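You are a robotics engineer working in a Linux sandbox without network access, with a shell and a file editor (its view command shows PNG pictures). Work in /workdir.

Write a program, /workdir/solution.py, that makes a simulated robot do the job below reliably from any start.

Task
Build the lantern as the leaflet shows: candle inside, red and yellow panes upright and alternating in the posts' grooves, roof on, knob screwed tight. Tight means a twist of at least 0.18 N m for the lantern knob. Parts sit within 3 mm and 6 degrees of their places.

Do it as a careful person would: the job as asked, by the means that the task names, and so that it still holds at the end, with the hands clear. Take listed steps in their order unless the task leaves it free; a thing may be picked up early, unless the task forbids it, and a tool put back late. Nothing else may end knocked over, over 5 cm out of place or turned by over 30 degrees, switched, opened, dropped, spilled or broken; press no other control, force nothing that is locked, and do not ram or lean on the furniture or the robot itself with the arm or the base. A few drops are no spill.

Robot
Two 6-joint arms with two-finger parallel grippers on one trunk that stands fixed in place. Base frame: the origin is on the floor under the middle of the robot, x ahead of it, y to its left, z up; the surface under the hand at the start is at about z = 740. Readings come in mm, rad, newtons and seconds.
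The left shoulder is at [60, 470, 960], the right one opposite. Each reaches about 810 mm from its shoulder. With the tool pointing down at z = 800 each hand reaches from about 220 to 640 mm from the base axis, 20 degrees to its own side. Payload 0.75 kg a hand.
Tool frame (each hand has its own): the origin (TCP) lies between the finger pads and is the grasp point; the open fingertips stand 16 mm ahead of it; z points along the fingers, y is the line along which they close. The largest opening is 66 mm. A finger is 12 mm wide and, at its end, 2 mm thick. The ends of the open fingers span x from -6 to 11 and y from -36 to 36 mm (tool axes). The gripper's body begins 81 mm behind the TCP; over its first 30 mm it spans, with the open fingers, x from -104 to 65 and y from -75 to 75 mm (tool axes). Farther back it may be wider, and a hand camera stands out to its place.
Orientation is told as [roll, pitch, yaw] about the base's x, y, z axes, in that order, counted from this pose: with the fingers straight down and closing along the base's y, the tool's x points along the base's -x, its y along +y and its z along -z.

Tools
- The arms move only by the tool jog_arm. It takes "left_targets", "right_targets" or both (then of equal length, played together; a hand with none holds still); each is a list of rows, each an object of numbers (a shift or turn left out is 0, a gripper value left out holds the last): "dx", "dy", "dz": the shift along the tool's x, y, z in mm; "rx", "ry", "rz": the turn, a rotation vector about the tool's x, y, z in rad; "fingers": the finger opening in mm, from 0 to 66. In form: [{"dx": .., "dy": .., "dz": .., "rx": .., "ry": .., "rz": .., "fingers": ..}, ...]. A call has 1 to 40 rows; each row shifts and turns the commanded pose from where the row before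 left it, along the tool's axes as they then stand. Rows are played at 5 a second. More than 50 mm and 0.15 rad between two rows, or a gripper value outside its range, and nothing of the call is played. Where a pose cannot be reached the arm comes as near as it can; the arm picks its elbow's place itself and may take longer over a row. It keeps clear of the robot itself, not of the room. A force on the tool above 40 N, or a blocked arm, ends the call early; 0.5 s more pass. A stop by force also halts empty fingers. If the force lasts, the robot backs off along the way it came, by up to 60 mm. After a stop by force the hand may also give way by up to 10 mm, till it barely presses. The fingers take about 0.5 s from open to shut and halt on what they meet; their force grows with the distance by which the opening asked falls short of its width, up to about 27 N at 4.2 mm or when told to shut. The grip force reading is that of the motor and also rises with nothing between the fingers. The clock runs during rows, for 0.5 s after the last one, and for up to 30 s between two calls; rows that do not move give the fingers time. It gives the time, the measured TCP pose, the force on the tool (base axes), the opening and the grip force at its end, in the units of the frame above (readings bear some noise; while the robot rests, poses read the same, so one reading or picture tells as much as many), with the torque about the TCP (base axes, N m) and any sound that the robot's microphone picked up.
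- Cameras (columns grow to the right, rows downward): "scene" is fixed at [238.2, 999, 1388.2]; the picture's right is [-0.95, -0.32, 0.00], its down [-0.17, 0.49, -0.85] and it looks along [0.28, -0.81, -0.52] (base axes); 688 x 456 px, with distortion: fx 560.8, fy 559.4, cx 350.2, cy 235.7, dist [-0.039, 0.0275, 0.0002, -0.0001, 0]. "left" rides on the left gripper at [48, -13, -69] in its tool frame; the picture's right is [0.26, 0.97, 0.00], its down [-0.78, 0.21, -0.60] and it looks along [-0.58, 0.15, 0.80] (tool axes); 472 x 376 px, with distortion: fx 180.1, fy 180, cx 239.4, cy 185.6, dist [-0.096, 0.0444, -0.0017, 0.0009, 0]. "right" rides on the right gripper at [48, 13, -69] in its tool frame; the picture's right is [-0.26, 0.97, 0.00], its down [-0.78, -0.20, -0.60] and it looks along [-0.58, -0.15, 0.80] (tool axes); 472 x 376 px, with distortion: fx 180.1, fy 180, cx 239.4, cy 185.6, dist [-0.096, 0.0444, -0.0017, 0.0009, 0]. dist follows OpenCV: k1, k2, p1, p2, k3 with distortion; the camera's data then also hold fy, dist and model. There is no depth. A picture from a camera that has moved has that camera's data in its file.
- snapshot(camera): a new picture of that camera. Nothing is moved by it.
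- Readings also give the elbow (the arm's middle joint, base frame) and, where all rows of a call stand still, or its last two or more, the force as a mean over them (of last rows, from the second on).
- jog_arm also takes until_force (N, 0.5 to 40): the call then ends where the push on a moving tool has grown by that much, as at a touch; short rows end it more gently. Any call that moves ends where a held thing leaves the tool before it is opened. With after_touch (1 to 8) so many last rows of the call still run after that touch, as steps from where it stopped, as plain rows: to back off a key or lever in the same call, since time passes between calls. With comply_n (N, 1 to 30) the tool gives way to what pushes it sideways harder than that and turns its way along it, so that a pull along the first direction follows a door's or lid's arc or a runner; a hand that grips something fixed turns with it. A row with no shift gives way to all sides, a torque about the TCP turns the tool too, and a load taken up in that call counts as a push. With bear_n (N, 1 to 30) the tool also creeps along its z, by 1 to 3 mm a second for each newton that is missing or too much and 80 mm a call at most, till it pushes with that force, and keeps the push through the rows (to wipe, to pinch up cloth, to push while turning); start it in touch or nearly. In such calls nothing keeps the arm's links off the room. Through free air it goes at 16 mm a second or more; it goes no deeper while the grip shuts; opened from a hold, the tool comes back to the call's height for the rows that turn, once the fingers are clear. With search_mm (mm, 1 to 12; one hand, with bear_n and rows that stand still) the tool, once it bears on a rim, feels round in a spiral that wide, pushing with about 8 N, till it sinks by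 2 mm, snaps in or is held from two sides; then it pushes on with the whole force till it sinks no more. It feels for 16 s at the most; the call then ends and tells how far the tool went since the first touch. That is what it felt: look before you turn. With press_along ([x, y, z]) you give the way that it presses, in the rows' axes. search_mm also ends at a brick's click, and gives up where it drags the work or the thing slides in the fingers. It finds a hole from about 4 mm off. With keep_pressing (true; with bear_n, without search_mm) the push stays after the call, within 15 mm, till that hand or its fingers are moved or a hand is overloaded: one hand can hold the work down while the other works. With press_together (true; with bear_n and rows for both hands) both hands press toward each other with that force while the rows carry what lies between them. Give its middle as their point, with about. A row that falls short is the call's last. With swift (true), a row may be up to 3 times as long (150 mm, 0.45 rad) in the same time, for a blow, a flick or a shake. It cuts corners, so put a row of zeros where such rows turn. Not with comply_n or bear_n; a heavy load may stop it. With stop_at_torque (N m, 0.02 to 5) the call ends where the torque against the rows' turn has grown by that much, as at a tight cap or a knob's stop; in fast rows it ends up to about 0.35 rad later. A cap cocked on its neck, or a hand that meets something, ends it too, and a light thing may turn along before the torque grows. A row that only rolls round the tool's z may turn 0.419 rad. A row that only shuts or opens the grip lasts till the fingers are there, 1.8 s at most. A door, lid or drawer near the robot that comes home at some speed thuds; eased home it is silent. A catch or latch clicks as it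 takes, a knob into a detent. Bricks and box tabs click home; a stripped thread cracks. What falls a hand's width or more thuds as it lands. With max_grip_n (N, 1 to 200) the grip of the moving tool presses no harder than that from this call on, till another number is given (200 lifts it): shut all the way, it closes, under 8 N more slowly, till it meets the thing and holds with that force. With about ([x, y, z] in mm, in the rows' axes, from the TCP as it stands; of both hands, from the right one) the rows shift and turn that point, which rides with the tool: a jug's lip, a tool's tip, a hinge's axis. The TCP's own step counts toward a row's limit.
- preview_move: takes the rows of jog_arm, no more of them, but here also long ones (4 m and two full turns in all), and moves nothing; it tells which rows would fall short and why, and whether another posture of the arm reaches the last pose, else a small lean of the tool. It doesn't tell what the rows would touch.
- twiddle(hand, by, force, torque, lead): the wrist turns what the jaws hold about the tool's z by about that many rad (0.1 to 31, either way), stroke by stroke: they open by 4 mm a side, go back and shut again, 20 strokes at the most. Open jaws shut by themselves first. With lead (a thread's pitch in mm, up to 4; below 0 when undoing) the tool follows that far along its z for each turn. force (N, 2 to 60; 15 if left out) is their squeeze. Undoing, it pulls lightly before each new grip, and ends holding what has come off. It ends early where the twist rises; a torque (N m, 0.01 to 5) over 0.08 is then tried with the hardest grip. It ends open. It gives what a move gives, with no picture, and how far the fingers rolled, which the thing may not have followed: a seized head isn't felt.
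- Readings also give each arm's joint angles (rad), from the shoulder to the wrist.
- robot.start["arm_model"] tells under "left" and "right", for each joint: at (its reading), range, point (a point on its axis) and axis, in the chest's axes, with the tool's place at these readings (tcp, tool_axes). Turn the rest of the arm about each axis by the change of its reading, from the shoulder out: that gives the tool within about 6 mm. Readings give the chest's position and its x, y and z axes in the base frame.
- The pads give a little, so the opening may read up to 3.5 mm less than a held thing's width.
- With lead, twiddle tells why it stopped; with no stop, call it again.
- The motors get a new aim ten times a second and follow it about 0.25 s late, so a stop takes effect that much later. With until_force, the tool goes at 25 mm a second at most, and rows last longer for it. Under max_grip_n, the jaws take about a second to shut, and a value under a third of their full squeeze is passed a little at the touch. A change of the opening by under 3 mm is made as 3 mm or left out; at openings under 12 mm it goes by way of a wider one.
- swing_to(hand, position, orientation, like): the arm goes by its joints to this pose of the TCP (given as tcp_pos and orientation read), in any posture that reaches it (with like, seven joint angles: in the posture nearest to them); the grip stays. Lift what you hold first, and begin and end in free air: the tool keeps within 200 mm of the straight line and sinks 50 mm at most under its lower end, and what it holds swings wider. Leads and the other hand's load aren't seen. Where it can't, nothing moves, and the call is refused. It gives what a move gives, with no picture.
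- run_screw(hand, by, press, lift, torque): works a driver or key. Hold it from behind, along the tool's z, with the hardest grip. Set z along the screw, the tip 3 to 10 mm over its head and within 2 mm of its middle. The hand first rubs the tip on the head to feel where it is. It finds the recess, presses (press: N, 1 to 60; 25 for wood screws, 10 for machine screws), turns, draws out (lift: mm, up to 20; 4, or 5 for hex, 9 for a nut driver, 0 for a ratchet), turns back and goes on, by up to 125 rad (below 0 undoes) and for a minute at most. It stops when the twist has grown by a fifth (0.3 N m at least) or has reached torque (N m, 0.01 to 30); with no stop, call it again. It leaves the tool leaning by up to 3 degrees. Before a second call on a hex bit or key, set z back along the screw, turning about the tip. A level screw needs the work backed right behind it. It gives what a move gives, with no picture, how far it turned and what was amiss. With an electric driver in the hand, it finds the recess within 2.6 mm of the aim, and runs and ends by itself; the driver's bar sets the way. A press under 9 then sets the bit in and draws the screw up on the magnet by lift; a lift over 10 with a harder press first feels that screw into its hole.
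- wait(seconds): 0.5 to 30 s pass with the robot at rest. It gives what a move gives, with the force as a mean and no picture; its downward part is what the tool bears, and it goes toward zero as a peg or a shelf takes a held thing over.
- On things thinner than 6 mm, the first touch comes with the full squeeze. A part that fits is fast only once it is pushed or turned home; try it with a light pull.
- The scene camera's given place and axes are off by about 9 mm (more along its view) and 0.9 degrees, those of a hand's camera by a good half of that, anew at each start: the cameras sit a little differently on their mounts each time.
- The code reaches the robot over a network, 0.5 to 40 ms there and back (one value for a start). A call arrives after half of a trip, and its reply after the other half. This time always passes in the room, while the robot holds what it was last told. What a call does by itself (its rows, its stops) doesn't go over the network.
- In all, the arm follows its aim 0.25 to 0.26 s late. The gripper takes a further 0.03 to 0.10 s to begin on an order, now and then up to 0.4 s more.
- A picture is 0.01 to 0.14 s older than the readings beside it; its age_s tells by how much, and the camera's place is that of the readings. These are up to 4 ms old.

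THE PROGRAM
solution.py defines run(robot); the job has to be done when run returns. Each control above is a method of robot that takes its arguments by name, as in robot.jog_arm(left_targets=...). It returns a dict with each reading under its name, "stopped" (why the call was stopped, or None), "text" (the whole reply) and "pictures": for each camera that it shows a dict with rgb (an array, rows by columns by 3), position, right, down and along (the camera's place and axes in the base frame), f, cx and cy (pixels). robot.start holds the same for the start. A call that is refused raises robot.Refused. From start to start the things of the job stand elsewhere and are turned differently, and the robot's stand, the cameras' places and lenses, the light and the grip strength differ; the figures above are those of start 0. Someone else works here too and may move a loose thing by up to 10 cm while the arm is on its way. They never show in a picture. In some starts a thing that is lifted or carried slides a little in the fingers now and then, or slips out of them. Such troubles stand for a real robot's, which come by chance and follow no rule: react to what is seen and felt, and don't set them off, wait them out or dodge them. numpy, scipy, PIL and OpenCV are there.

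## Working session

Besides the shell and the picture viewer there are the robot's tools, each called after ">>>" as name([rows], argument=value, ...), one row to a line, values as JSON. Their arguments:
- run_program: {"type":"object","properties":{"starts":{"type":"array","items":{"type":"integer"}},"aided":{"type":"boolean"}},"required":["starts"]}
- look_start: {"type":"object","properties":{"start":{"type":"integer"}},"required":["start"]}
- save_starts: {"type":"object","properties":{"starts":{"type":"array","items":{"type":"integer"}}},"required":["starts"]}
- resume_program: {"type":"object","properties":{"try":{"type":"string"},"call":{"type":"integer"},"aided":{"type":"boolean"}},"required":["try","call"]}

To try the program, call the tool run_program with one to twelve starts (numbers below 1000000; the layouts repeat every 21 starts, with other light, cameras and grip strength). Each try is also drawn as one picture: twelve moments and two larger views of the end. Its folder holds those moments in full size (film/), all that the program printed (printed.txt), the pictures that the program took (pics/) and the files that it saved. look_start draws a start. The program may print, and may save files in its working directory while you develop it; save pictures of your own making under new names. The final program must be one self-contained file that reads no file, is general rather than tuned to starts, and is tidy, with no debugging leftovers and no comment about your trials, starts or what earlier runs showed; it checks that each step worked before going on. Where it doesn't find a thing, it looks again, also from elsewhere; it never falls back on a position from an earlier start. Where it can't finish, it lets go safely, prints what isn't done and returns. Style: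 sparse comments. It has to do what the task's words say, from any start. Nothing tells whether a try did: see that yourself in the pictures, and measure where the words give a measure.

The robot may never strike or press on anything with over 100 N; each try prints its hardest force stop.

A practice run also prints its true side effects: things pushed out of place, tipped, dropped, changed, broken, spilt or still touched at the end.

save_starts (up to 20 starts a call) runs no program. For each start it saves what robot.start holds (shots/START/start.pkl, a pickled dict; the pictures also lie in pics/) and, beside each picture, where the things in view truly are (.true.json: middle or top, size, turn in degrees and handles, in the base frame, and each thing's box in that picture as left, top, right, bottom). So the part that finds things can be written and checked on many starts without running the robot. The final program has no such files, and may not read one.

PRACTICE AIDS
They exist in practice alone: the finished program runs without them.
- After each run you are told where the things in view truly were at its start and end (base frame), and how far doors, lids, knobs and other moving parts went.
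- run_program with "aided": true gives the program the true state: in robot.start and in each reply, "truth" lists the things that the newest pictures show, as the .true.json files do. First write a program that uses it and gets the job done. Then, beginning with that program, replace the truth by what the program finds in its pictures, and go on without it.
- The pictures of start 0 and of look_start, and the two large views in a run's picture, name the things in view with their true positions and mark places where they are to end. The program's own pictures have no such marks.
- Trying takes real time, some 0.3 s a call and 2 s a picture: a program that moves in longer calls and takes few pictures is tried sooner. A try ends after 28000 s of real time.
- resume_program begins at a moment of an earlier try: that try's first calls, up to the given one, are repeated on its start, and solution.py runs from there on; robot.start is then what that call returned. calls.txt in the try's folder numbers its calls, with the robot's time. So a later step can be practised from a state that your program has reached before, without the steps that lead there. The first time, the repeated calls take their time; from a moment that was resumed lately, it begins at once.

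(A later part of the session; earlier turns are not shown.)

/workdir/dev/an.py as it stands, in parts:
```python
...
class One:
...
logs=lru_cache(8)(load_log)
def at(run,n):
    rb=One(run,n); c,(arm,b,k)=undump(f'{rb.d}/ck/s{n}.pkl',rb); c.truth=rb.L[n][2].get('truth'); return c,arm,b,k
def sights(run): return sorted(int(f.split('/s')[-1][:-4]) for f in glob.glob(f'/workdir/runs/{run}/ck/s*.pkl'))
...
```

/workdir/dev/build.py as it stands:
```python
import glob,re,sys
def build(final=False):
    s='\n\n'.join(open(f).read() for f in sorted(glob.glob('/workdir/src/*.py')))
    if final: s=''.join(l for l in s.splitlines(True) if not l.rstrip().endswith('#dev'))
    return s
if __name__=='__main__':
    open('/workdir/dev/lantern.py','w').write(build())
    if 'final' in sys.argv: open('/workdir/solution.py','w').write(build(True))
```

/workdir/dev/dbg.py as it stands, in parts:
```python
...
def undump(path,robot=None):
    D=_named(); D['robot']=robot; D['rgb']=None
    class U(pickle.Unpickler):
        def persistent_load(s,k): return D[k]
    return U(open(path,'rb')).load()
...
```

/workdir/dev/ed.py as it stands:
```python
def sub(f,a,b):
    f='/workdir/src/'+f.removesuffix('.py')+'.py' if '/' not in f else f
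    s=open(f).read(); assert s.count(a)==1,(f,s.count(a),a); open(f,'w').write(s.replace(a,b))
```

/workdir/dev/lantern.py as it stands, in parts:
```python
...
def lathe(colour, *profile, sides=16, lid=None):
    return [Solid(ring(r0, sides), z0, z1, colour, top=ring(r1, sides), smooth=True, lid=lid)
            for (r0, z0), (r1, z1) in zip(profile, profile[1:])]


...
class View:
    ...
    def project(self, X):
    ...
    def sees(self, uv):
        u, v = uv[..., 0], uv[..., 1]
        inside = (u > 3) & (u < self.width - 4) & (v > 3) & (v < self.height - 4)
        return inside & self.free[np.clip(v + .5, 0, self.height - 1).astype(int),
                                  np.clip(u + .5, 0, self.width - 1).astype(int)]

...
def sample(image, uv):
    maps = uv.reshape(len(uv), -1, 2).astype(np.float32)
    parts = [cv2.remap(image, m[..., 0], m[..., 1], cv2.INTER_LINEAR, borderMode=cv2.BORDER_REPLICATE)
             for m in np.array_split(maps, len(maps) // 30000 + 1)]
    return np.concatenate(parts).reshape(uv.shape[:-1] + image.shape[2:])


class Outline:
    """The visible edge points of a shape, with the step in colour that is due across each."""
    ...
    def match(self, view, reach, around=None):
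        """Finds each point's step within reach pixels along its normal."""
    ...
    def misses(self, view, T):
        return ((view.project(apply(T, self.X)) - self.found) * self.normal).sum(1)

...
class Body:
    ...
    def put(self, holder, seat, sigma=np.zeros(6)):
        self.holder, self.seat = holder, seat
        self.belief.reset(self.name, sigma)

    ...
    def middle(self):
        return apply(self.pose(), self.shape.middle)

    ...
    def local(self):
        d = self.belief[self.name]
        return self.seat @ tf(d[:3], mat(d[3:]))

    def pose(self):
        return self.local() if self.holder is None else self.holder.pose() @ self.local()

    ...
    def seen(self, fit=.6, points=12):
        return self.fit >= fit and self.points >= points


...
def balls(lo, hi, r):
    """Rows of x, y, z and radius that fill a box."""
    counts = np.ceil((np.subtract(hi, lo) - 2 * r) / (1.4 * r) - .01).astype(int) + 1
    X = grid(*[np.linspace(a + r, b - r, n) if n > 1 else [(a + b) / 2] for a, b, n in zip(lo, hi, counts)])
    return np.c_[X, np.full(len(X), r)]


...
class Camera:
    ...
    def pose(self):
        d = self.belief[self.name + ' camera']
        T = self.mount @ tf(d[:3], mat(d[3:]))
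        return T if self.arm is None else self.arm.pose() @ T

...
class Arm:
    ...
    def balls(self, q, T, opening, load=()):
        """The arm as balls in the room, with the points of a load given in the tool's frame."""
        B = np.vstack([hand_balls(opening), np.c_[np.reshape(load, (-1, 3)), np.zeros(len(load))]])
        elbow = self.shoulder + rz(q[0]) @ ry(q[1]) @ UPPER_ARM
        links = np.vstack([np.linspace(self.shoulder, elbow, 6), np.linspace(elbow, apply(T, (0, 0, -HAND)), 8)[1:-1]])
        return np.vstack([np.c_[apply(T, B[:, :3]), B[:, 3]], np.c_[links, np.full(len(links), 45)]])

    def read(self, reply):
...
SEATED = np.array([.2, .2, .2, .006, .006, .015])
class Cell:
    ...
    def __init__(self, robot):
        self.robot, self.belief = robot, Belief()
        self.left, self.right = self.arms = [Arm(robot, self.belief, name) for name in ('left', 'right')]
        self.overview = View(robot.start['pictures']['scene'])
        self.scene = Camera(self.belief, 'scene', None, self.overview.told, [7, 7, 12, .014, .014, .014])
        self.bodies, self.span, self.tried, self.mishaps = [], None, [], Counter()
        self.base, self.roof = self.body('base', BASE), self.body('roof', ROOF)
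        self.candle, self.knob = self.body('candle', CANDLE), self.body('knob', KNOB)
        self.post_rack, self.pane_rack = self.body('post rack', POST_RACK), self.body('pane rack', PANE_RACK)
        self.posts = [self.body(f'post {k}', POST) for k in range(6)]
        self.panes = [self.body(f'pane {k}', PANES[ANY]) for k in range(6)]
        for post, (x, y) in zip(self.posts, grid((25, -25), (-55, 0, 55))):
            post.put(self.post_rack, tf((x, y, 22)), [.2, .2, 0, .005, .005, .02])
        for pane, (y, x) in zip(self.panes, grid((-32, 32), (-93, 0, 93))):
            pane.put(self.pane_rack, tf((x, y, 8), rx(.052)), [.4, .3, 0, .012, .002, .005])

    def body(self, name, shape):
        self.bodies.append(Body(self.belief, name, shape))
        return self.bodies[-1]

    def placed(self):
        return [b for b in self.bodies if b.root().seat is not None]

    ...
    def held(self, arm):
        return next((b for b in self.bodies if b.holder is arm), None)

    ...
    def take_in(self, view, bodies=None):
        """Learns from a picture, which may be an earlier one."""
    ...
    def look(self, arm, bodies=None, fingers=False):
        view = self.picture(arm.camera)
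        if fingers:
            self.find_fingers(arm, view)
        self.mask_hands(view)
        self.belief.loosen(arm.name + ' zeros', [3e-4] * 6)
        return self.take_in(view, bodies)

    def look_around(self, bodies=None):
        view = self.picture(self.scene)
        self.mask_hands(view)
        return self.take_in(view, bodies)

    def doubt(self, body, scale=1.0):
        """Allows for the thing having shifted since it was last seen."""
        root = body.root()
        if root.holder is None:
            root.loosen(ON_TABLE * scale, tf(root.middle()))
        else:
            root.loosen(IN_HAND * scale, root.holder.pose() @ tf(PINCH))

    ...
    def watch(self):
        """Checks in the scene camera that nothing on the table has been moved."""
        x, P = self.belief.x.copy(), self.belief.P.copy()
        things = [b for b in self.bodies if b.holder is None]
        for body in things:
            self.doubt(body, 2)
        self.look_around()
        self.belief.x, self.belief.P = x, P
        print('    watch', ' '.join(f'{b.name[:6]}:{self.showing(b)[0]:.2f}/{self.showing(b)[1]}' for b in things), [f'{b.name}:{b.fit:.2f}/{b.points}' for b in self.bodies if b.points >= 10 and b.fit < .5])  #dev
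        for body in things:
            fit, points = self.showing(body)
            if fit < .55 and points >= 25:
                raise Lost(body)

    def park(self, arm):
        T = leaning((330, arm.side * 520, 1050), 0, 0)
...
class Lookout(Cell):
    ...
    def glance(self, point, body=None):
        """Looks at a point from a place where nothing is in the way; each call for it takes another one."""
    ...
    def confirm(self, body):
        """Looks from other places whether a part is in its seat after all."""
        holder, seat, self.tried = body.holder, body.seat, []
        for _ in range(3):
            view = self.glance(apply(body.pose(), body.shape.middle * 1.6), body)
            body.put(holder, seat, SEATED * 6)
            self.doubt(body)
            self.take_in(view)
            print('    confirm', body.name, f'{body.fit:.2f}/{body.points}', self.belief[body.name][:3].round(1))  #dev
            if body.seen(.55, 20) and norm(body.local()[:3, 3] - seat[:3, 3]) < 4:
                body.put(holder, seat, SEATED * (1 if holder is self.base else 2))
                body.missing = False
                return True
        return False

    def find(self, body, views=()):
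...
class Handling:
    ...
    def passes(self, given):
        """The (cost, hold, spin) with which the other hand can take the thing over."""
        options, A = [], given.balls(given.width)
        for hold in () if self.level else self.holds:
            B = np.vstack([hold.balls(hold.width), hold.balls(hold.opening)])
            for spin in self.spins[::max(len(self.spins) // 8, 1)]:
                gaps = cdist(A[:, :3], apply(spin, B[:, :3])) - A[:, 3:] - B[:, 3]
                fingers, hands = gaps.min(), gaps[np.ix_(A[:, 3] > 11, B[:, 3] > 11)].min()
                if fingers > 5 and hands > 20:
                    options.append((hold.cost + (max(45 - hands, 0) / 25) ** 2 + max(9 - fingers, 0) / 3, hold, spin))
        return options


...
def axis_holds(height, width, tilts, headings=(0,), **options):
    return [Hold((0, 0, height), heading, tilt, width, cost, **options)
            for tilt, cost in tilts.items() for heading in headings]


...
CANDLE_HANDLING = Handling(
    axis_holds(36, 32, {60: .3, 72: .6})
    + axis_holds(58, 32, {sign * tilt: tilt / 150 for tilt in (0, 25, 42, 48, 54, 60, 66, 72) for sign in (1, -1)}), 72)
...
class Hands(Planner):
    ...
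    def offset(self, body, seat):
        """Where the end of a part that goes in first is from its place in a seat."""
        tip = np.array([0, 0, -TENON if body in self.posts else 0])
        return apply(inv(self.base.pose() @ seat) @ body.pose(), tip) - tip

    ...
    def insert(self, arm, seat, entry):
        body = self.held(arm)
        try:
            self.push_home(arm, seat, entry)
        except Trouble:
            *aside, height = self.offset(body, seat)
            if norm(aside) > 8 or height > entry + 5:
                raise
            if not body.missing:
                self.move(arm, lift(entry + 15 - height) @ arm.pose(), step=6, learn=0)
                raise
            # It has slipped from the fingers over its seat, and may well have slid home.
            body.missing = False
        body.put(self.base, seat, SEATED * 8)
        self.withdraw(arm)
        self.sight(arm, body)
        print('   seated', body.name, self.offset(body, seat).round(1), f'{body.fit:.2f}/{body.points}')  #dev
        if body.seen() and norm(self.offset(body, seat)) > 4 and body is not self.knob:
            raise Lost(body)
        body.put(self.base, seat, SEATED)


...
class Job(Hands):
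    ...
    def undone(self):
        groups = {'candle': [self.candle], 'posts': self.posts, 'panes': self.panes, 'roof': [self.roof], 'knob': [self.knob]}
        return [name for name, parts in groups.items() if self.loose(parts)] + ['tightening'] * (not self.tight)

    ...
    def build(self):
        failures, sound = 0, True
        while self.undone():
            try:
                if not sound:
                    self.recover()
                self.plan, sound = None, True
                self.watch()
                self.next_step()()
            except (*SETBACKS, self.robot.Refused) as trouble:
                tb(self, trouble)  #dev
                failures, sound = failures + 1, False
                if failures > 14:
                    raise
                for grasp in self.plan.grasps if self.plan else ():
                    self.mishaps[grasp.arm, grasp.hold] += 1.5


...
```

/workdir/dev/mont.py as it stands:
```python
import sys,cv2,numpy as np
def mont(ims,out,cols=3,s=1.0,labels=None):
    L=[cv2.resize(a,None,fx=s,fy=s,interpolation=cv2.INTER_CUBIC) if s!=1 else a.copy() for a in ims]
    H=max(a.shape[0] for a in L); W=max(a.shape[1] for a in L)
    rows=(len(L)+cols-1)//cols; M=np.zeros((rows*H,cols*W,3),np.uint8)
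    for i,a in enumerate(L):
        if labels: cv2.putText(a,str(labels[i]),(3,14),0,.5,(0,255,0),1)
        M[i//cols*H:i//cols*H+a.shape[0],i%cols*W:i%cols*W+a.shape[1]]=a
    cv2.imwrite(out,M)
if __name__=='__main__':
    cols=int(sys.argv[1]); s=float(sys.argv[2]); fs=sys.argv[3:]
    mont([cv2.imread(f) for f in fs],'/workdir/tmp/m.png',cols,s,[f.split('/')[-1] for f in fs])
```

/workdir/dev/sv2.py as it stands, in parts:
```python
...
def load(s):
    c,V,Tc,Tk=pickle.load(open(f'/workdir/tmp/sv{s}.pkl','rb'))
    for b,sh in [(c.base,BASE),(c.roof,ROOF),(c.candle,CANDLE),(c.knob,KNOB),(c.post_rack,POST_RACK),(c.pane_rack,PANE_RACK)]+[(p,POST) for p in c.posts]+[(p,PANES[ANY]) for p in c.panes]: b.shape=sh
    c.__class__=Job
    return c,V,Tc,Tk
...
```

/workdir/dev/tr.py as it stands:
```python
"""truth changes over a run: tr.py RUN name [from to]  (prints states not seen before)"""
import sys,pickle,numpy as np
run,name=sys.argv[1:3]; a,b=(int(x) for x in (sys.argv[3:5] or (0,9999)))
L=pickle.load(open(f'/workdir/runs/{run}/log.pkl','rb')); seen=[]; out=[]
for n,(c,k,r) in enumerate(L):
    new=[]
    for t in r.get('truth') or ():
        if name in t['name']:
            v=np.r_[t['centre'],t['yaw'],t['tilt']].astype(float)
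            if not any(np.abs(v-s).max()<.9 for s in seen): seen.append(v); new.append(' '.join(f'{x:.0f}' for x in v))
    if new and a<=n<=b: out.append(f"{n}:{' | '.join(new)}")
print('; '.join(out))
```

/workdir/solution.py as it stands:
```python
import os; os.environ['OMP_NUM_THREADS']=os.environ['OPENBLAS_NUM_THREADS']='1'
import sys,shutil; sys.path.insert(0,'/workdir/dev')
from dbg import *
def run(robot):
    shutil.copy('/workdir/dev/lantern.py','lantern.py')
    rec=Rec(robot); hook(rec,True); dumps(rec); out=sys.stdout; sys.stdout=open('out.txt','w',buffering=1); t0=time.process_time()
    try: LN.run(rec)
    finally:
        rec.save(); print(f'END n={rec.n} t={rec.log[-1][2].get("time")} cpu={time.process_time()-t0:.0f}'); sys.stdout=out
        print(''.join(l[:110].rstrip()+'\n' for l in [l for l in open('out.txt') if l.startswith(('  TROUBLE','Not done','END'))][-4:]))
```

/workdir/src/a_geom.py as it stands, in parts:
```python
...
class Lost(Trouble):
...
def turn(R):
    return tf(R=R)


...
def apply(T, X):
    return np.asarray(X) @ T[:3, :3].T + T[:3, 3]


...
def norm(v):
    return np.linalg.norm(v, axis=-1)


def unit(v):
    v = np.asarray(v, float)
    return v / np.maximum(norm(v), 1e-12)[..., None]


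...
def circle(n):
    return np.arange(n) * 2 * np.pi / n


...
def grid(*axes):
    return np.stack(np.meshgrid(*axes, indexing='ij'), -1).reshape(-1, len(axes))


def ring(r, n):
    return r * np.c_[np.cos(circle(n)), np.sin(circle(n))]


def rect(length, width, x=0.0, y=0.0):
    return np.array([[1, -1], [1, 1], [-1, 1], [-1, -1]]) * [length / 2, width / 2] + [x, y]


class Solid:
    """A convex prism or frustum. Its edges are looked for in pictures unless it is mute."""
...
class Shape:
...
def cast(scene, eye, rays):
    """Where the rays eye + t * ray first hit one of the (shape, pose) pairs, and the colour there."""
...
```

View /workdir/tmp/m.png

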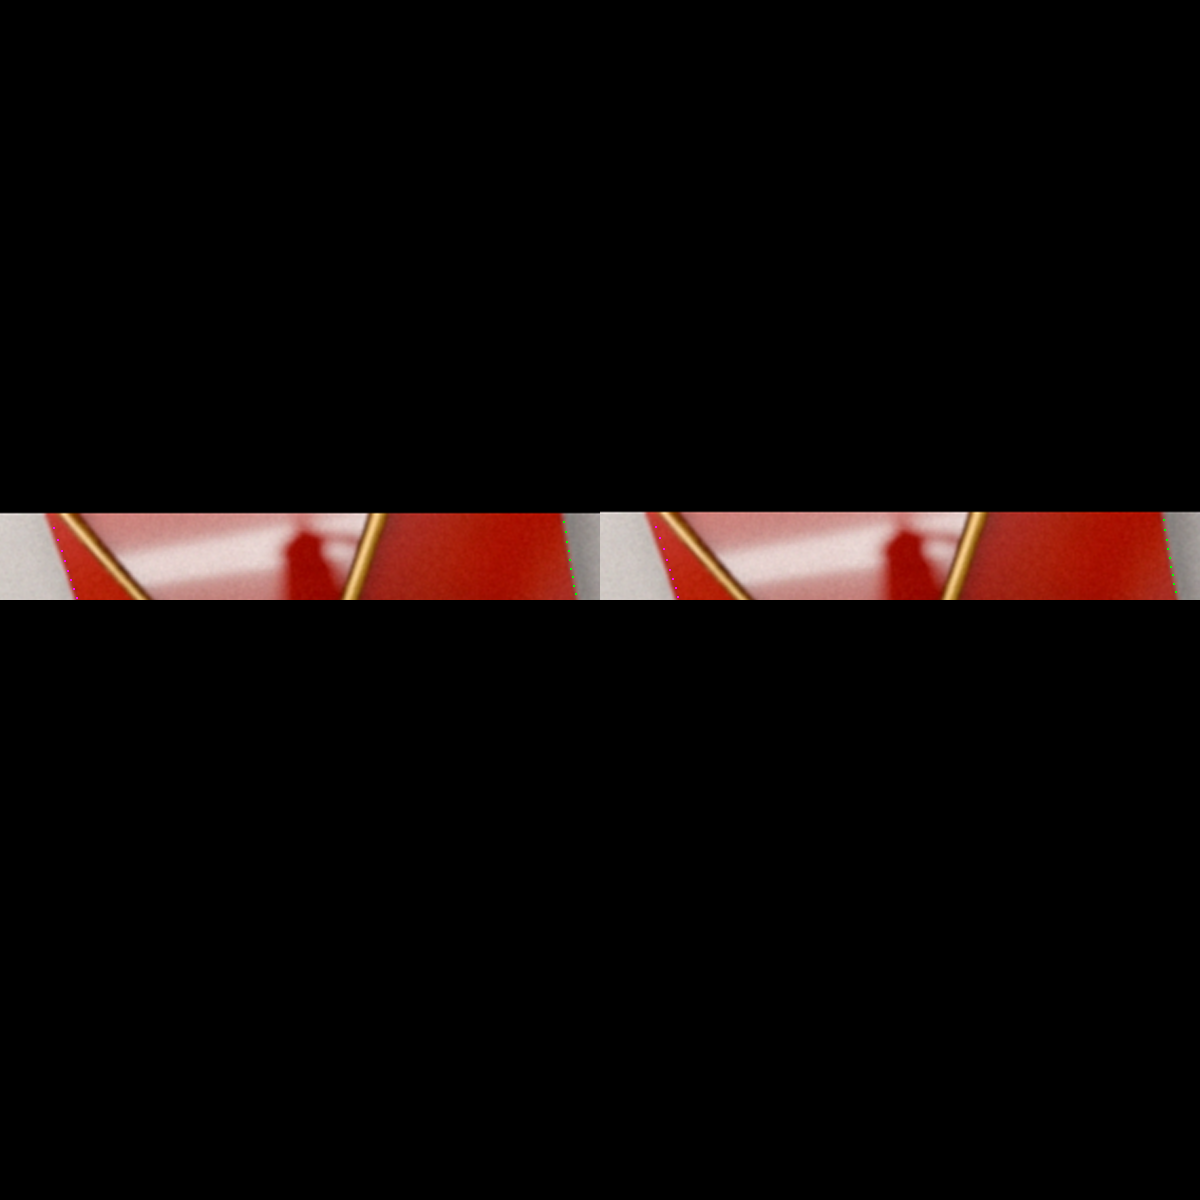

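```bash
cd /workdir/dev; cat > an12.py <<'E'
from an import *
for run,ns in (('027_start9',(510,512,518)),('027_start8',(453,455,462)),('027_start11',(436,438,445))):
  for n in ns:
    c,arm,b,k=at(run,n)
    v=c.look(arm,[]); c.doubt(c.roof,1); c.take_in(v)
    E=Outline(v,ROOF,c.roof.pose()); E.match(v,4); m=E.misses(v,c.roof.pose())
    print(run,n,'fit %.2f'%c.roof.fit,' '.join(f'e{e}:{np.median(m[E.edge==e]):.1f}({(E.edge==e).sum()})' for e in np.unique(E.edge) if (E.edge==e).sum()>4), 'dist %.0f'%norm(v.T[:3,3]-c.roof.middle()), 'elev %.0f'%np.degrees(np.arcsin(unit(v.T[:3,3]-c.roof.middle())[2])))
E
python3 an12.py
```

```text
027_start9 510 fit 0.48 e6:-1.2(28) e7:-0.0(18) e9:-0.8(27) e10:-1.1(29) e11:-1.1(29) e68:0.6(8) e79:1.8(8) dist 149 elev 44
027_start9 512 fit 0.46 e6:-2.9(32) e7:0.0(17) e9:-0.6(29) e10:-1.6(16) e11:-2.4(12) e68:-1.4(10) e79:2.4(10) dist 123 elev 39Traceback (most recent call last):
  File "/workdir/dev/an12.py", line 4, in <module>
    c,arm,b,k=at(run,n)
              ~~^^^^^^^
  File "/workdir/dev/an.py", line 12, in at
    rb=One(run,n); c,(arm,b,k)=undump(f'{rb.d}/ck/s{n}.pkl',rb); c.truth=rb.L[n][2].get('truth'); return c,arm,b,k
                               ~~~~~~^^^^^^^^^^^^^^^^^^^^^^^^^^
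  File "/workdir/dev/dbg.py", line 63, in undump
    return U(open(path,'rb')).load()
             ~~~~^^^^^^^^^^^
FileNotFoundError: [Errno 2] No such file or directory: '/workdir/runs/027_start9/ck/s518.pkl'
```

```bash
cd /workdir/dev; cat > an12.py <<'E'
from an import *
import copy
cases=[]
for run,ns in (('027_start9',(510,512,517,525)),('027_start8',(453,455,461)),('027_start11',(436,438,444))):
  for n in ns:
    c,arm,b,k=at(run,n)
    v=c.look(arm,[]); cases.append((c,v,c.belief.x.copy(),c.belief.P.copy()))
def roof(R,z0,z1,top=38,boss=GOLD):
    rim=[Solid(ring(R,6),z0,z1,RED)] if z1>z0 else []
    return Shape(*rim,Solid(ring(R,6),z1,top,RED,top=ring(17,6)), *lathe(boss,(17,33),(17,ROOF_HEIGHT),sides=24,lid=GOLD),*[Solid(rect(14,5,105),3,16,GOLD,at=turn(rz(a)),mute=True) for a in circle(6)])
def ev(S):
    out=[];ms=[]
    for c,v,x,P in cases:
        c.belief.x,c.belief.P=x.copy(),P.copy(); c.roof.shape=S
        c.doubt(c.roof,3); c.take_in(v); out.append(c.roof.fit)
        E=Outline(v,S,c.roof.pose()); E.match(v,3); m=E.misses(v,c.roof.pose()); ms.append(np.mean(np.minimum(np.abs(m),2)))
    return np.array(out),np.mean(ms)
for a in ((104.7,9.2,9.2),(104.7,9.2,9.2,38,ANY),(104.7,9.2,9.2,38,(.4,.08,.03)),(104,8,10,38,ANY),(104,9,12,38,ANY),(104,7,10,38,ANY),(104.7,7,9.2,38,ANY),(104.7,9,11,38,ANY),(104,6,11,38,ANY),(103,8,12,38,ANY),(106,9,9,38,ANY)):
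    o,m=ev(roof(*a)); print(a,o,o.mean().round(3),m.round(3))
E
python3 an12.py
```

```text
(104.7, 9.2, 9.2) [0.58 0.49 0.61 0.74 0.99 0.96 0.93 0.98 0.96 0.84] 0.807 0.574
(104.7, 9.2, 9.2, 38, (nan, nan, nan)) [0.61 0.49 0.64 0.8  0.99 0.98 0.97 0.98 0.96 0.9 ] 0.831 0.518
(104.7, 9.2, 9.2, 38, (0.4, 0.08, 0.03)) [0.62 0.59 0.5  0.77 0.99 0.97 0.83 0.97 0.97 0.85] 0.804 0.556
(104, 8, 10, 38, (nan, nan, nan)) [0.93 0.58 0.67 0.81 0.99 0.98 0.99 0.97 0.96 0.83] 0.87 0.427
(104, 9, 12, 38, (nan, nan, nan)) [0.99 0.97 0.94 0.99 1.   0.99 1.   0.97 0.97 0.95] 0.975 0.179
(104, 7, 10, 38, (nan, nan, nan)) [0.93 0.58 0.67 0.81 0.99 0.98 0.99 0.97 0.96 0.83] 0.87 0.427
(104.7, 7, 9.2, 38, (nan, nan, nan)) [0.9  0.51 0.61 0.77 0.99 0.98 0.95 0.98 0.96 0.9 ] 0.856 0.467
(104.7, 9, 11, 38, (nan, nan, nan)) [1.   0.95 0.94 1.   1.   0.98 1.   0.97 0.97 0.93] 0.973 0.21
(104, 6, 11, 38, (nan, nan, nan)) [0.98 0.79 0.9  0.97 1.   0.99 0.99 0.97 0.96 0.93] 0.949 0.265
(103, 8, 12, 38, (nan, nan, nan)) [0.99 0.96 0.95 0.99 1.   0.98 0.99 0.97 0.96 0.93] 0.973 0.212
(106, 9, 9, 38, (nan, nan, nan)) [0.92 0.48 0.65 0.89 0.98 0.98 0.99 0.98 0.98 0.89] 0.875 0.442
```

```bash
cd /workdir/dev; sed -i '$d' an12.py; sed -i '$d' an12.py; cat >> an12.py <<'E'
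for a in ((104,9,12,38,ANY),(103.5,9,12,38,ANY),(104.5,9,12,38,ANY),(104,8,12,38,ANY),(104,10,12,38,ANY),(104,9,13,38,ANY),(103.5,9,13,38,ANY),(103,9,13,38,ANY),(104,9,11.5,38,ANY),(104,9,12,42,ANY),(104,9,12,38,GOLD)):
    o,m=ev(roof(*a)); print(a[:4],o,o.mean().round(3),m.round(3))
E
python3 an12.py
```

```text
(104, 9, 12, 38) [0.99 0.97 0.94 0.99 1.   0.99 1.   0.97 0.97 0.95] 0.975 0.179
(103.5, 9, 12, 38) [1.   0.97 0.95 0.99 1.   0.98 0.99 0.97 0.97 0.95] 0.977 0.186
(104.5, 9, 12, 38) [0.99 0.99 0.94 0.99 1.   0.99 1.   0.97 0.97 0.95] 0.979 0.193
(104, 8, 12, 38) [0.99 0.97 0.94 0.99 1.   0.99 1.   0.97 0.97 0.95] 0.975 0.179
(104, 10, 12, 38) [0.99 0.97 0.94 0.99 1.   0.99 1.   0.97 0.97 0.95] 0.975 0.179
(104, 9, 13, 38) [0.99 0.96 0.94 0.95 0.99 0.99 1.   0.97 0.98 0.94] 0.972 0.282
(103.5, 9, 13, 38) [1.   0.97 0.95 0.99 1.   0.99 1.   0.97 0.98 0.95] 0.979 0.238
(103, 9, 13, 38) [1.   0.98 0.96 1.   1.   0.99 0.99 0.97 0.97 0.95] 0.98 0.205
(104, 9, 11.5, 38) [1.   0.97 0.95 0.99 1.   0.98 1.   0.97 0.96 0.93] 0.975 0.201
(104, 9, 12, 42) [0.99 0.98 0.93 0.98 1.   0.99 1.   0.97 0.97 0.95] 0.975 0.179
(104, 9, 12, 38) [0.96 0.91 0.92 0.96 1.   0.99 0.99 0.97 0.96 0.92] 0.958 0.239
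```

```bash
cd /workdir; python3 - <<'E'
import sys; sys.path.insert(0,'dev')
from ed import sub
sub('b_shapes',"""    Solid(ring(104.7, 6), 9.2, 38, RED, top=ring(17, 6)), *lathe(GOLD, (17, 33), (17, ROOF_HEIGHT), sides=24),
""","""    Solid(ring(104, 6), 9, 12, RED), Solid(ring(104, 6), 12, 38, RED, top=ring(17, 6)),
    *lathe(ANY, (17, 33), (17, ROOF_HEIGHT), sides=24, lid=GOLD),
""")
E
grep -l "left the tool" runs/*/out.txt runs/*/calls.txt 2>/dev/null | cut -d/ -f2 | uniq | tr '\n' ' '; echo; grep -h -i "hardest" runs/02[67]*/printed.txt | head -3
python3 - <<'E'
import pickle,numpy as np,glob
for f in sorted(glob.glob('/workdir/runs/02[4-7]*/log.pkl')):
    L=pickle.load(open(f,'rb'))
    for n,(c,k,r) in enumerate(L):
        if r.get('stopped') and 'left the tool' in r['stopped']:
            h='left' if 'left_targets' in k else 'right'
            print(f.split('/')[3],n,h,'rows',len(k[h+'_targets']),r['stopped'][:40],'t',r['time'],'tcp',r[h+'_tcp_pos'],'w',r['left_grip_width'],r['right_grip_width'], r['text'].split('\n')[-1][:100] if 'sound' in r['text'] else '')
E
```

```text
026_start4 027_start10 027_start7 
026_start4 59 left rows 8 stopped in row 6 (left hand): the held t t 179.1 tcp [422.8, 126.5, 938.4] w 0.0 50.0 
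027_start10 94 right rows 7 stopped in row 5 (left hand): the held t t 215.7 tcp [420.3, -141.3, 1063.5] w 0.0 44.4 
027_start7 166 left rows 35 stopped in row 33 (left hand): the held  t 379.5 tcp [462.4, 315.1, 939.6] w 0.0 44.7 
```

```bash
cd /workdir; python3 dev/tr.py 027_start7 post 150 200; grep -n -B6 -A3 "left the tool" runs/027_start7/out.txt | cut -c1-150 | head -14;  python3 dev/tr.py 027_start10 candle; grep -n -B7 -A1 "left the tool" runs/027_start10/out.txt | cut -c1-150 | head -12; sed -n '88,97p' runs/027_start10/calls.txt | cut -c1-120
```

```text
150:316 91 839 -150 1; 151:316 91 826 -150 0; 152:316 91 818 -150 0; 153:316 91 817 -150 0; 165:360 393 836 176 0; 166:459 318 803 90 1; 167:459 318 803 90 0
68-   home     t=350 tip=[ 0.7  1.  -0.6] rot=[ 0.3 -0.  -0.2] Fz=9.4
69-   seated post 1 [ 0.1 -0.1 -1.1] 0.92/37
70-    watch base:0.89/479 roof:0.97/121 knob:1.00/38 post r:0.87/222 pane r:0.78/252 ['pane 0:0.43/32']
71-STEP mount_post call 157
72-fetch post 0 0.3 l0 [376. 205. 769.]
73-   shut n=164 t=369 err=[-0.4 -0.8  0.5] w=17.1
74:   STOP 166 jog_arm stopped in row 33 (left hand): the held thing left the tool; the commanded pose is now the measured one
75-  TROUBLE 166 the post 0 is not where it was @mount_post/fit/insert/push_home/inspect/go/moved
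76-  TROUBLE 167 no search yet @recover/recover/find
77-  TROUBLE 168 no search yet @recover/recover/find
0:630 -112 775 -23 0; 82:629 -112 775 -23 1; 83:629 -112 795 -23 1; 84:398 -93 1013 38 26; 86:397 -93 1013 38 26; 92:397 -94 1013 38 26; 93:374 80 756 173 91
18-STEP arrange call 69
19-site [460. 260.] cost -5.9 now 0.1 []
20-    watch base:0.97/81 roof:0.98/89 candle:0.92/63 knob:0.00/0 post r:1.00/9 pane r:0.89/451 ['pane 2:0.35/43']
21-STEP mount_candle call 70
22-fetch candle 10.4 r-25>l72 [460. 260. 769.]
23-   shut n=82 t=190 err=[-1.2 -0.5  2.2] w=30.7
24-   shut n=92 t=208 err=[-0.3 -0.3  1.1] w=31.1
25:   STOP 94 jog_arm stopped in row 5 (left hand): the held thing left the tool; the commanded pose is now the measured one
26:  TROUBLE 94 the right arm was stopped: stopped in row 5 (left hand): the held thing left the tool; the commanded pose is now the measured one @mou
27-    spot candle 0.34@[815. 145.] 0.34@[ 841. -358.] 0.34@[ 842. -358.]
88 204.0 s jog_arm
89 204.1 s snapshot
90 205.8 s jog_arm
91 206.6 s jog_arm
92 207.9 s jog_arm
93 213.8 s jog_arm
94 215.7 s jog_arm
95 217.2 s wait
96 219.6 s jog_arm
97 219.6 s snapshot
```

```bash
cd /workdir; python3 - <<'E'
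import pickle,numpy as np
for run,a,b in (('027_start10',90,95),('026_start4',55,60)):
    L=pickle.load(open(f'/workdir/runs/{run}/log.pkl','rb'))
    for n in range(a,b):
        c,k,r=L[n]
        if c!='jog_arm': continue
        h='left' if 'left_targets' in k else 'right'; R=k[h+'_targets']
        print(run,n,h,len(R),R[0].get('fingers'),'t',r['time'],'w',r['left_grip_width'],r['right_grip_width'],'gf',r['left_grip_force'],r['right_grip_force'],r['left_tcp_pos'],r['left_wrist_force'],r['right_wrist_force'],[l[:70] for l in r['text'].split('\n') if 'sound' in l or 'heard' in l])
E
grep -n -B6 -A2 "left the tool" runs/026_start4/out.txt | cut -c1-130 | head -9
```

```text
027_start10 90 left 5 None t 205.8 w 52.5 30.7 gf 0.0 33.1 [386.1, -102.1, 1027.4] [-6.8, 10.8, -2.7] [9.7, 5.8, 1.0] []
027_start10 91 left 1 None t 206.6 w 52.5 30.7 gf 0.1 32.6 [386.8, -102.9, 1028.8] [-7.4, 12.3, -2.8] [9.2, 6.1, -0.2] []
027_start10 92 left 3 0.0 t 207.9 w 31.1 30.3 gf 33.0 33.3 [387.3, -103.1, 1029.2] [-7.0, 12.1, 0.3] [11.0, 5.5, 1.1] []
027_start10 93 right 3 44.7 t 213.8 w 32.9 31.8 gf 32.7 0.0 [387.1, -103.2, 1028.8] [-6.9, 11.9, -2.8] [10.8, 6.3, 1.3] ['heard: thud']
027_start10 94 right 7 None t 215.7 w 0.0 44.4 gf 26.1 0.1 [392.0, -103.4, 1037.1] [-0.3, 1.0, 0.1] [4.5, 1.8, 1.8] []
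026_start4 55 left 3 0.0 t 170.9 w 5.6 50.0 gf 33.1 0.1 [541.0, 119.2, 915.8] [-8.6, 7.8, 1.2] [6.3, 0.0, 2.7] []
026_start4 56 left 7 None t 172.8 w 5.6 50.0 gf 33.2 0.0 [538.5, 121.3, 932.4] [0.5, -0.6, -14.0] [6.2, 0.1, 2.8] []
026_start4 57 left 13 None t 176.2 w 5.6 50.0 gf 33.1 0.1 [430.8, 136.8, 956.5] [10.9, -7.1, 4.4] [6.0, -0.8, 3.3] []
026_start4 59 left 8 None t 179.1 w 0.0 50.0 gf 25.7 0.1 [422.8, 126.5, 938.4] [3.4, -1.9, 0.3] [0.7, -1.4, 0.7] []
15-fetch base 0.6 l-30 [419. 144. 740.]
16-    sight ['base'] 1.0 [0.67]
17-    sight ['base'] 5 [0.67]
18-   shut n=55 t=171 err=[ 2.5 -1.3  1.1] w=5.6
19-    sight ['base'] 1.0 [0.15]
20-    sight ['base'] 5 [0.83]
21:   STOP 59 jog_arm stopped in row 6 (left hand): the held thing left the tool; the commanded pose is now the measured one
22-  TROUBLE 59 the base is not where it was @place_base/shift/set_down/move/moved
23-    spot base 0.54@[489. 178.] 0.30@[492. 179.] 0.09@[523. 149.]
```

```bash
cd /workdir; ls runs/027_start10/ov | awk -F_ '$1>=84 && $1<=93' | tr '\n' ' '; python3 dev/mont.py 2 0.45 runs/027_start10/ov/0087_left.jpg runs/027_start10/ov/0089_left.jpg; cd dev; cat > an12.py <<'E'
from an import *
c,_=undump('/workdir/runs/027_start10/ck/r94.pkl')
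p=c.plan
for g in p.grasps:
    G=g.spin@g.hold.pose; print(g.arm.name,g.hold.tilt,apply(G,PINCH).round(1),'z',G[:3,2].round(2),'y',G[:3,1].round(2))
L=pickle.load(open('/workdir/runs/027_start10/log.pkl','rb'))
for a in c.arms: a.read(L[92][2])
A=c.left.balls(c.left.q,c.left.pose(),31);B=c.right.balls(c.right.q,c.right.pose(),31)
print((cdist(A[:,:3],B[:,:3])-A[:,3:]-B[:,3]).min())
for a in c.arms: G=inv(c.candle.pose())@a.pose(); print(apply(G,PINCH).round(1),G[:3,2].round(2),G[:3,1].round(2))
E
python3 an12.py
```

```text
0085_right.jpg 0087_left.jpg 0089_left.jpg right -25 [ 0.  0. 58.] z [ 0.24  0.35 -0.91] y [ 0.82 -0.57  0.  ]
left 72 [ 0.  0. 36.] z [ 0.95  0.   -0.31] y [0. 1. 0.]
1.3633110341718033
[ 1.2 -0.  36. ] [ 0.95 -0.   -0.31] [0. 1. 0.]
[-4.1 -0.5 56.3] [-0.42 -0.01 -0.91] [-0.01  1.   -0.01]
```

View /workdir/tmp/m.png

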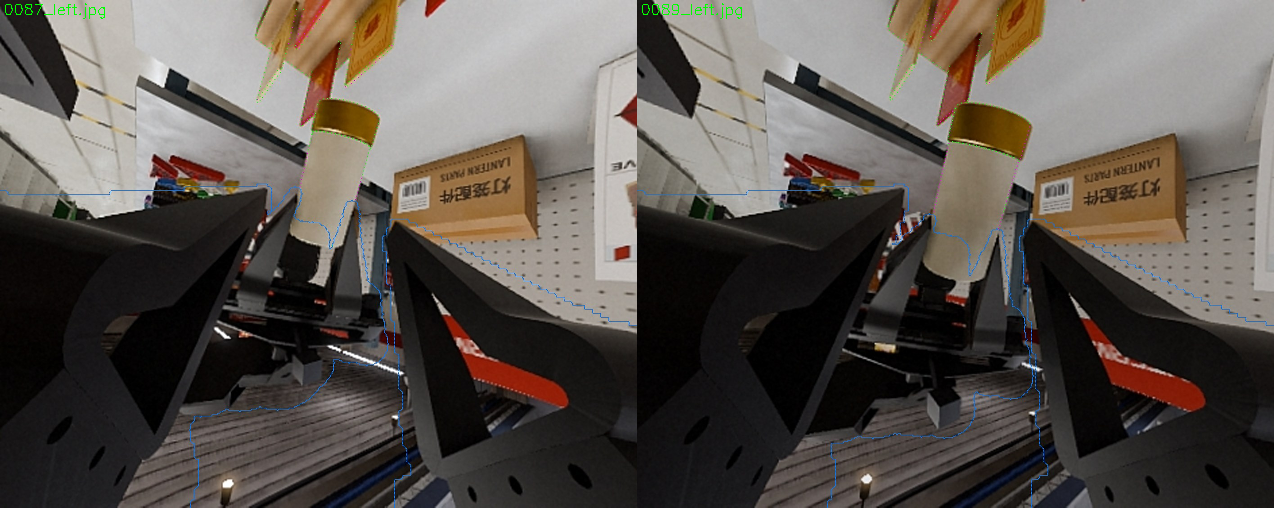

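```bash
cd /workdir/dev; cat > an13.py <<'E'
from an import *
ims=[]
def rect_(v,T,x0,x1,z0,z1,k=3,y=0):
    X=grid(np.arange(z1,z0,-1/k),(y,),np.arange(x0,x1,1/k))[:,::-1]; w=len(np.arange(x0,x1,1/k))
    return sample(v.rgb[...,::-1].copy(),v.project(apply(T,X)).reshape(-1,w,2))
for run in ('027_start11','027_start8'):
    got={}
    for n in sights(run):
        c,arm,b,k=at(run,n)
        p=b[0]
        if p in c.panes and p.holder in c.arms and p.holder is not arm and len(got.setdefault(p.shape,[]))<1:
            v=c.look(arm,[]); c.doubt(p); c.take_in(v); got[p.shape].append(1); ims.append(rect_(v,p.pose(),-36,36,-4,112))
        if p is c.base and c.held(arm) in c.panes and len(got.setdefault('s',[]))<1:
            pass
    c,arm,b,k=at(run,[n for n in sights(run) if n>100][0])
    v=c.overview; v.T=c.scene.pose()
for f in ('000_right',):
    pass
mont(ims,'/workdir/tmp/a.png',4)
im=cv2.imread('/workdir/runs/027_start7/ov/0160_left.jpg'); print(im.shape)
a=cv2.imread('/workdir/tmp/a.png'); b=cv2.resize(im[:700,300:1200],None,fx=.5,fy=.5)
mont([a,b],'/workdir/tmp/m.png',2)
E
python3 an13.py
```

```text
(1128, 1416, 3)
```

View /workdir/tmp/m.png

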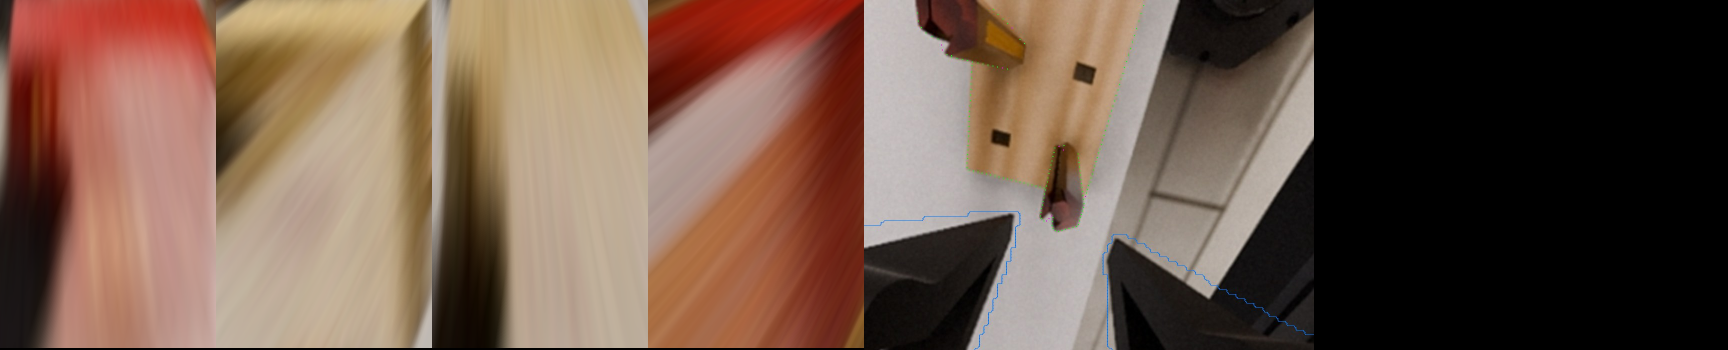

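```bash
cd /workdir/dev; cat >> an.py <<'E'
def view_at(c,run,n):
    d,L=logs(run); cam=L[n][1]['camera']; c.robot=One(run,n)
    last=[r for k,_,r in L[:n] if k!='snapshot'][-1]
    for a in c.arms: a.read(last)
    c.truth=L[n][2].get('truth')
    return c.look_around([]) if cam=='scene' else c.look(getattr(c,cam),[])
def step(run,k=0):
    ns=sorted(int(f.split('/c')[-1][:-4]) for f in glob.glob(f'/workdir/runs/{run}/ck/c*.pkl')); return undump(f'/workdir/runs/{run}/ck/c{ns[k]}.pkl',One(run,0))[0]
def rect_(v,T,x0,x1,z0,z1,k=3,y=0):
    X=grid(np.arange(z1,z0,-1/k),(y,),np.arange(x0,x1,1/k))[:,::-1]; w=len(np.arange(x0,x1,1/k))
    return sample(v.rgb[...,::-1].copy(),v.project(apply(T,X)).reshape(-1,w,2))
E
cat > an13.py <<'E'
from an import *
ims=[]
for run in ('027_start11','027_start8'):
    c=step(run); d,L=logs(run); V=[]
    for n in range(1,34):
        if L[n][0]=='snapshot': v=view_at(c,run,n); c.take_in(v); V.append(v)
    def q(v,T,m,ax,others):
        e=v.T[:3,3]; X=apply(T,m); return abs(unit(X-e)@T[:3,ax]).mean()*v.f[0]/norm(X[0]-e)*(v.sees(v.project(X))&(cast(others,e,X-e)[0]>1)).mean()**3
    for sh in (PANES[RED],PANES[YELLOW]):
        _,v,p=max(((q(v,p.pose(),grid((-28,0,28),(0,),(20,60,100)),1,[(o.shape,o.pose()) for o in c.panes if o is not p]),v,p) for v in V for p in c.panes if p.shape is sh),key=first)
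        ims.append(rect_(v,p.pose(),-36,36,-4,112))
    _,v,p=max(((q(v,p.pose(),grid((9,),(0,),(10,60,100)),0,[(o.shape,o.pose()) for o in c.posts if o is not p])*((v.T[:3,3]-p.middle())@p.pose()[:3,0]>0),v,p) for v in V for p in c.posts),key=first)
    ims.append(rect_(v,p.pose()@turn(rz(np.pi/2)),-20,20,-4,116,y=-9))
mont(ims,'/workdir/tmp/m.png',6)
E
python3 an13.py
```

```text
(no output)
```

View /workdir/tmp/m.png

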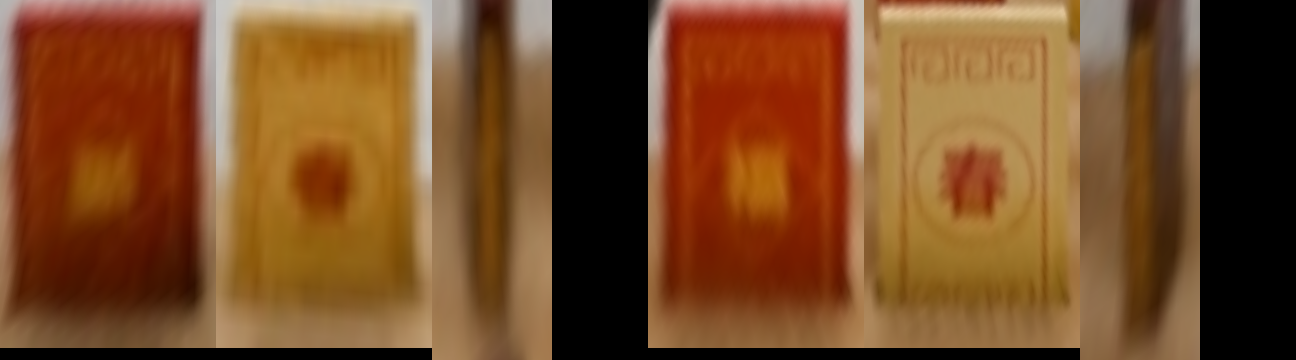

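```bash
cd /workdir; python3 - <<'E'
import sys; sys.path.insert(0,'dev')
from ed import sub
sub('f_cell',"self.bodies, self.span, self.tried, self.mishaps = [], None, [], Counter()","self.bodies, self.span, self.tried, self.alarms, self.mishaps = [], None, [], [], Counter()")
sub('f_cell',"""        self.look_around()
        self.belief.x, self.belief.P = x, P
""","""        self.look_around([b for b in self.placed() if b not in self.panes])
        self.belief.x, self.belief.P = x, P
""")
sub('f_cell',"""            if fit < .55 and points >= 25:
                raise Lost(body)

    def park""","""            if fit < .55 and points >= 25 and all(norm(body.middle() - place) > 12 for place in self.alarms):
                self.alarms.append(body.middle())
                raise Lost(body)

    def in_seat(self, body, seat):
        return norm(body.local()[:3, 3] - seat[:3, 3]) < (2.6 if body is self.roof else 4)

    def park""")
sub('f_find','''        """Looks from other places whether a part is in its seat after all."""
        holder, seat, self.tried = body.holder, body.seat, []
        for _ in range(3):
            view = self.glance(apply(body.pose(), body.shape.middle * 1.6), body)
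            body.put(holder, seat, SEATED * 6)
            self.doubt(body)
            self.take_in(view)
            print('    confirm', body.name, f'{body.fit:.2f}/{body.points}', self.belief[body.name][:3].round(1))  #dev
            if body.seen(.55, 20) and norm(body.local()[:3, 3] - seat[:3, 3]) < 4:
                body.put(holder, seat, SEATED * (1 if holder is self.base else 2))
                body.missing = False
                return True
        return False
''','''        """Looks for a part at its seat from other places. If it is there but askew, it counts as loose again."""
        holder, seat, askew, self.tried = body.holder, body.seat, [], []
        for _ in range(3):
            view = self.glance(apply(body.pose(), body.shape.middle * 1.6), body)
            body.put(holder, seat, SEATED * 6 + [0, 0, 3, 0, 0, 0])
            self.doubt(body)
            self.take_in(view)
            print('    confirm', body.name, f'{body.fit:.2f}/{body.points}', self.belief[body.name][:3].round(1))  #dev
            if body.seen(.55, 20) and self.in_seat(body, seat):
                body.put(holder, seat, SEATED * (1 if holder is self.base else 2))
                body.missing = False
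                return True
            askew += [body.pose()] * body.seen(.75, 30)
        if len(askew) > 1:
            body.put(None, askew[-1], SEATED * 5)
            body.missing = False
        return not body.missing
''')
sub('h_skills',"if body.seen() and norm(self.offset(body, seat)) > 4 and body is not self.knob:","if body.seen() and not self.in_seat(body, seat) and body is not self.knob:")
sub('g_plans',"(max(45 - hands, 0) / 25) ** 2 + max(9 - fingers, 0) / 3","(max(45 - hands, 0) / 25) ** 2 + (max(11 - fingers, 0) / 3) ** 2")
sub('g_plans',"axis_holds(36, 32, {60: .3, 72: .6})","axis_holds(36, 32, {60: .3, 72: .6}) + axis_holds(28, 32, {60: .6, 72: .9})")
sub('i_job',"""        failures, sound = 0, True
        while self.undone():
""","""        failures, sound = Counter(), True
        while self.undone():
""")
sub('i_job',"""                failures, sound = failures + 1, False
                if failures > 14:
                    raise
""","""                stage, sound = sum(body.holder is self.base for body in self.bodies), False
                failures[stage] += 1
                if failures[stage] > (8 if stage else 20) or failures.total() > 45:
                    raise
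""")
E
python3 dev/build.py; cd dev; sed -n 1,40p mock.py | cut -c1-170; timeout 550 python3 mock.py 10 12 13 16 2>&1 | cut -c1-400
```

```text
import os; os.environ['OMP_NUM_THREADS']=os.environ['OPENBLAS_NUM_THREADS']='1'
from dbg import *; import lay,sys,io,contextlib,traceback
class Fake:
    Refused=Exception
    def __init__(s,st): s.start=st
rows=[0]
def follow(a,path,fingers=None,**k):
    a.q=np.array(path[-1]); rows[0]+=len(path)+3
    if fingers is not None: a.opening=fingers
def grip(a,o): a.opening=o if o else a.want; rows[0]+=6
Arm.follow=follow; Arm.grip=grip; Arm.settle=lambda *a,**k:True
LN.st=LN.sp=lambda *a:None
tk=Job.take
def take(c,b,p,*a,**k): p.arm.want=p.hold.width; return tk(c,b,p,*a,**k)
Job.take=take; Job.look=Job.sight=lambda *a,**k:None
def roll(a,x,step,**k): a.q=a.q+[0,0,0,0,0,x]; return 'torque' if k else None
Arm.roll=roll; Arm.torque=lambda a:.3+a.q[5]*9; Job.watch=lambda c:None
gk=Job.grip_knob
def grip_knob(c,a,r): a.want=28; c.knob.put(c.base,lift(KNOB_SEAT)); return gk(c,a,r)
Job.grip_knob=grip_knob
def one(s,jit=0):
    c=Job(Fake(pickle.load(open(f'/workdir/shots/{s}/start.pkl','rb')))); from_truth(c,lay.things(s)); rows[0]=0
    for a in c.arms: a.q=a.joints_for(leaning((330,a.side*520,1050),0,0))
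    out=io.StringIO(); t0=time.time(); res='ok'
    with contextlib.redirect_stdout(out):
        try:
            for n in range(30):
                if not c.undone(): break
                step=c.next_step()
                step()
            else: res='LOOP'
        except Trouble as e: res=f'FAIL {step.__name__} {e} @'+'/'.join(f'{f.name}' for f in traceback.extract_tb(e.__traceback__)[2:]).replace('take/take','take')
    L=out.getvalue().splitlines()
    def short(l):
        w=l.replace('[',' ').replace(']',' ').split()
        if w[0]!='fetch': return l if w[0]=='site' else ''
        n=w[1]; cost,ch=w[-5:-3]
        if (n=='post' and float(cost)<3) or (n=='pane' and float(cost)<7) or (n=='roof' and float(cost)<2): return ''
        return f"{n}:{cost}/{ch}"+(f"@{w[-3]}{w[-2]}" if float(w[-1])<760 and n!='base' else '')
    print(s,res,f'cpu{time.time()-t0:.0f} move{rows[0]/5:.0f}s |',' '.join(filter(None,map(short,L))),flush=True)
10 ok cpu77 move715s | site [471. 284.] cost 0.8 now 3.8 [] base:0.4/l-30 site [471. 284.] cost -5.8 now 0.2 [] candle:7.4/r-42>l60 pane:7.1/r-60>l22 knob:15.3/l-60>r180>l0
12 ok cpu83 move791s | site [460. 189.] cost 2.1 now inf [] base:0.7/l-45 site [460. 189.] cost -5.2 now 0.8 [] candle:10.9/r54>l60 knob:8.8/r-60@646.-319. knob:7.9/r-128>l0
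13 ok cpu28 move642s | site [402.  56.] cost 4.6 now inf [] base:0.7/l-45 site [402.  56.] cost -2.9 now 3.1 [] candle:1.7/r-48 post:3.7/l-15 knob:10.2/r110>l0
16 ok cpu52 move721s | site [461. 212.] cost 1.4 now inf [] base:0.6/l-30 site [461. 212.] cost -5.6 now 0.4 [] candle:1.1/l-54 pane:7.4/r-60>l22 pane:7.4/r-60>l22 pane:7.3/r78>l-12 knob:9.0/r-110>l0
```

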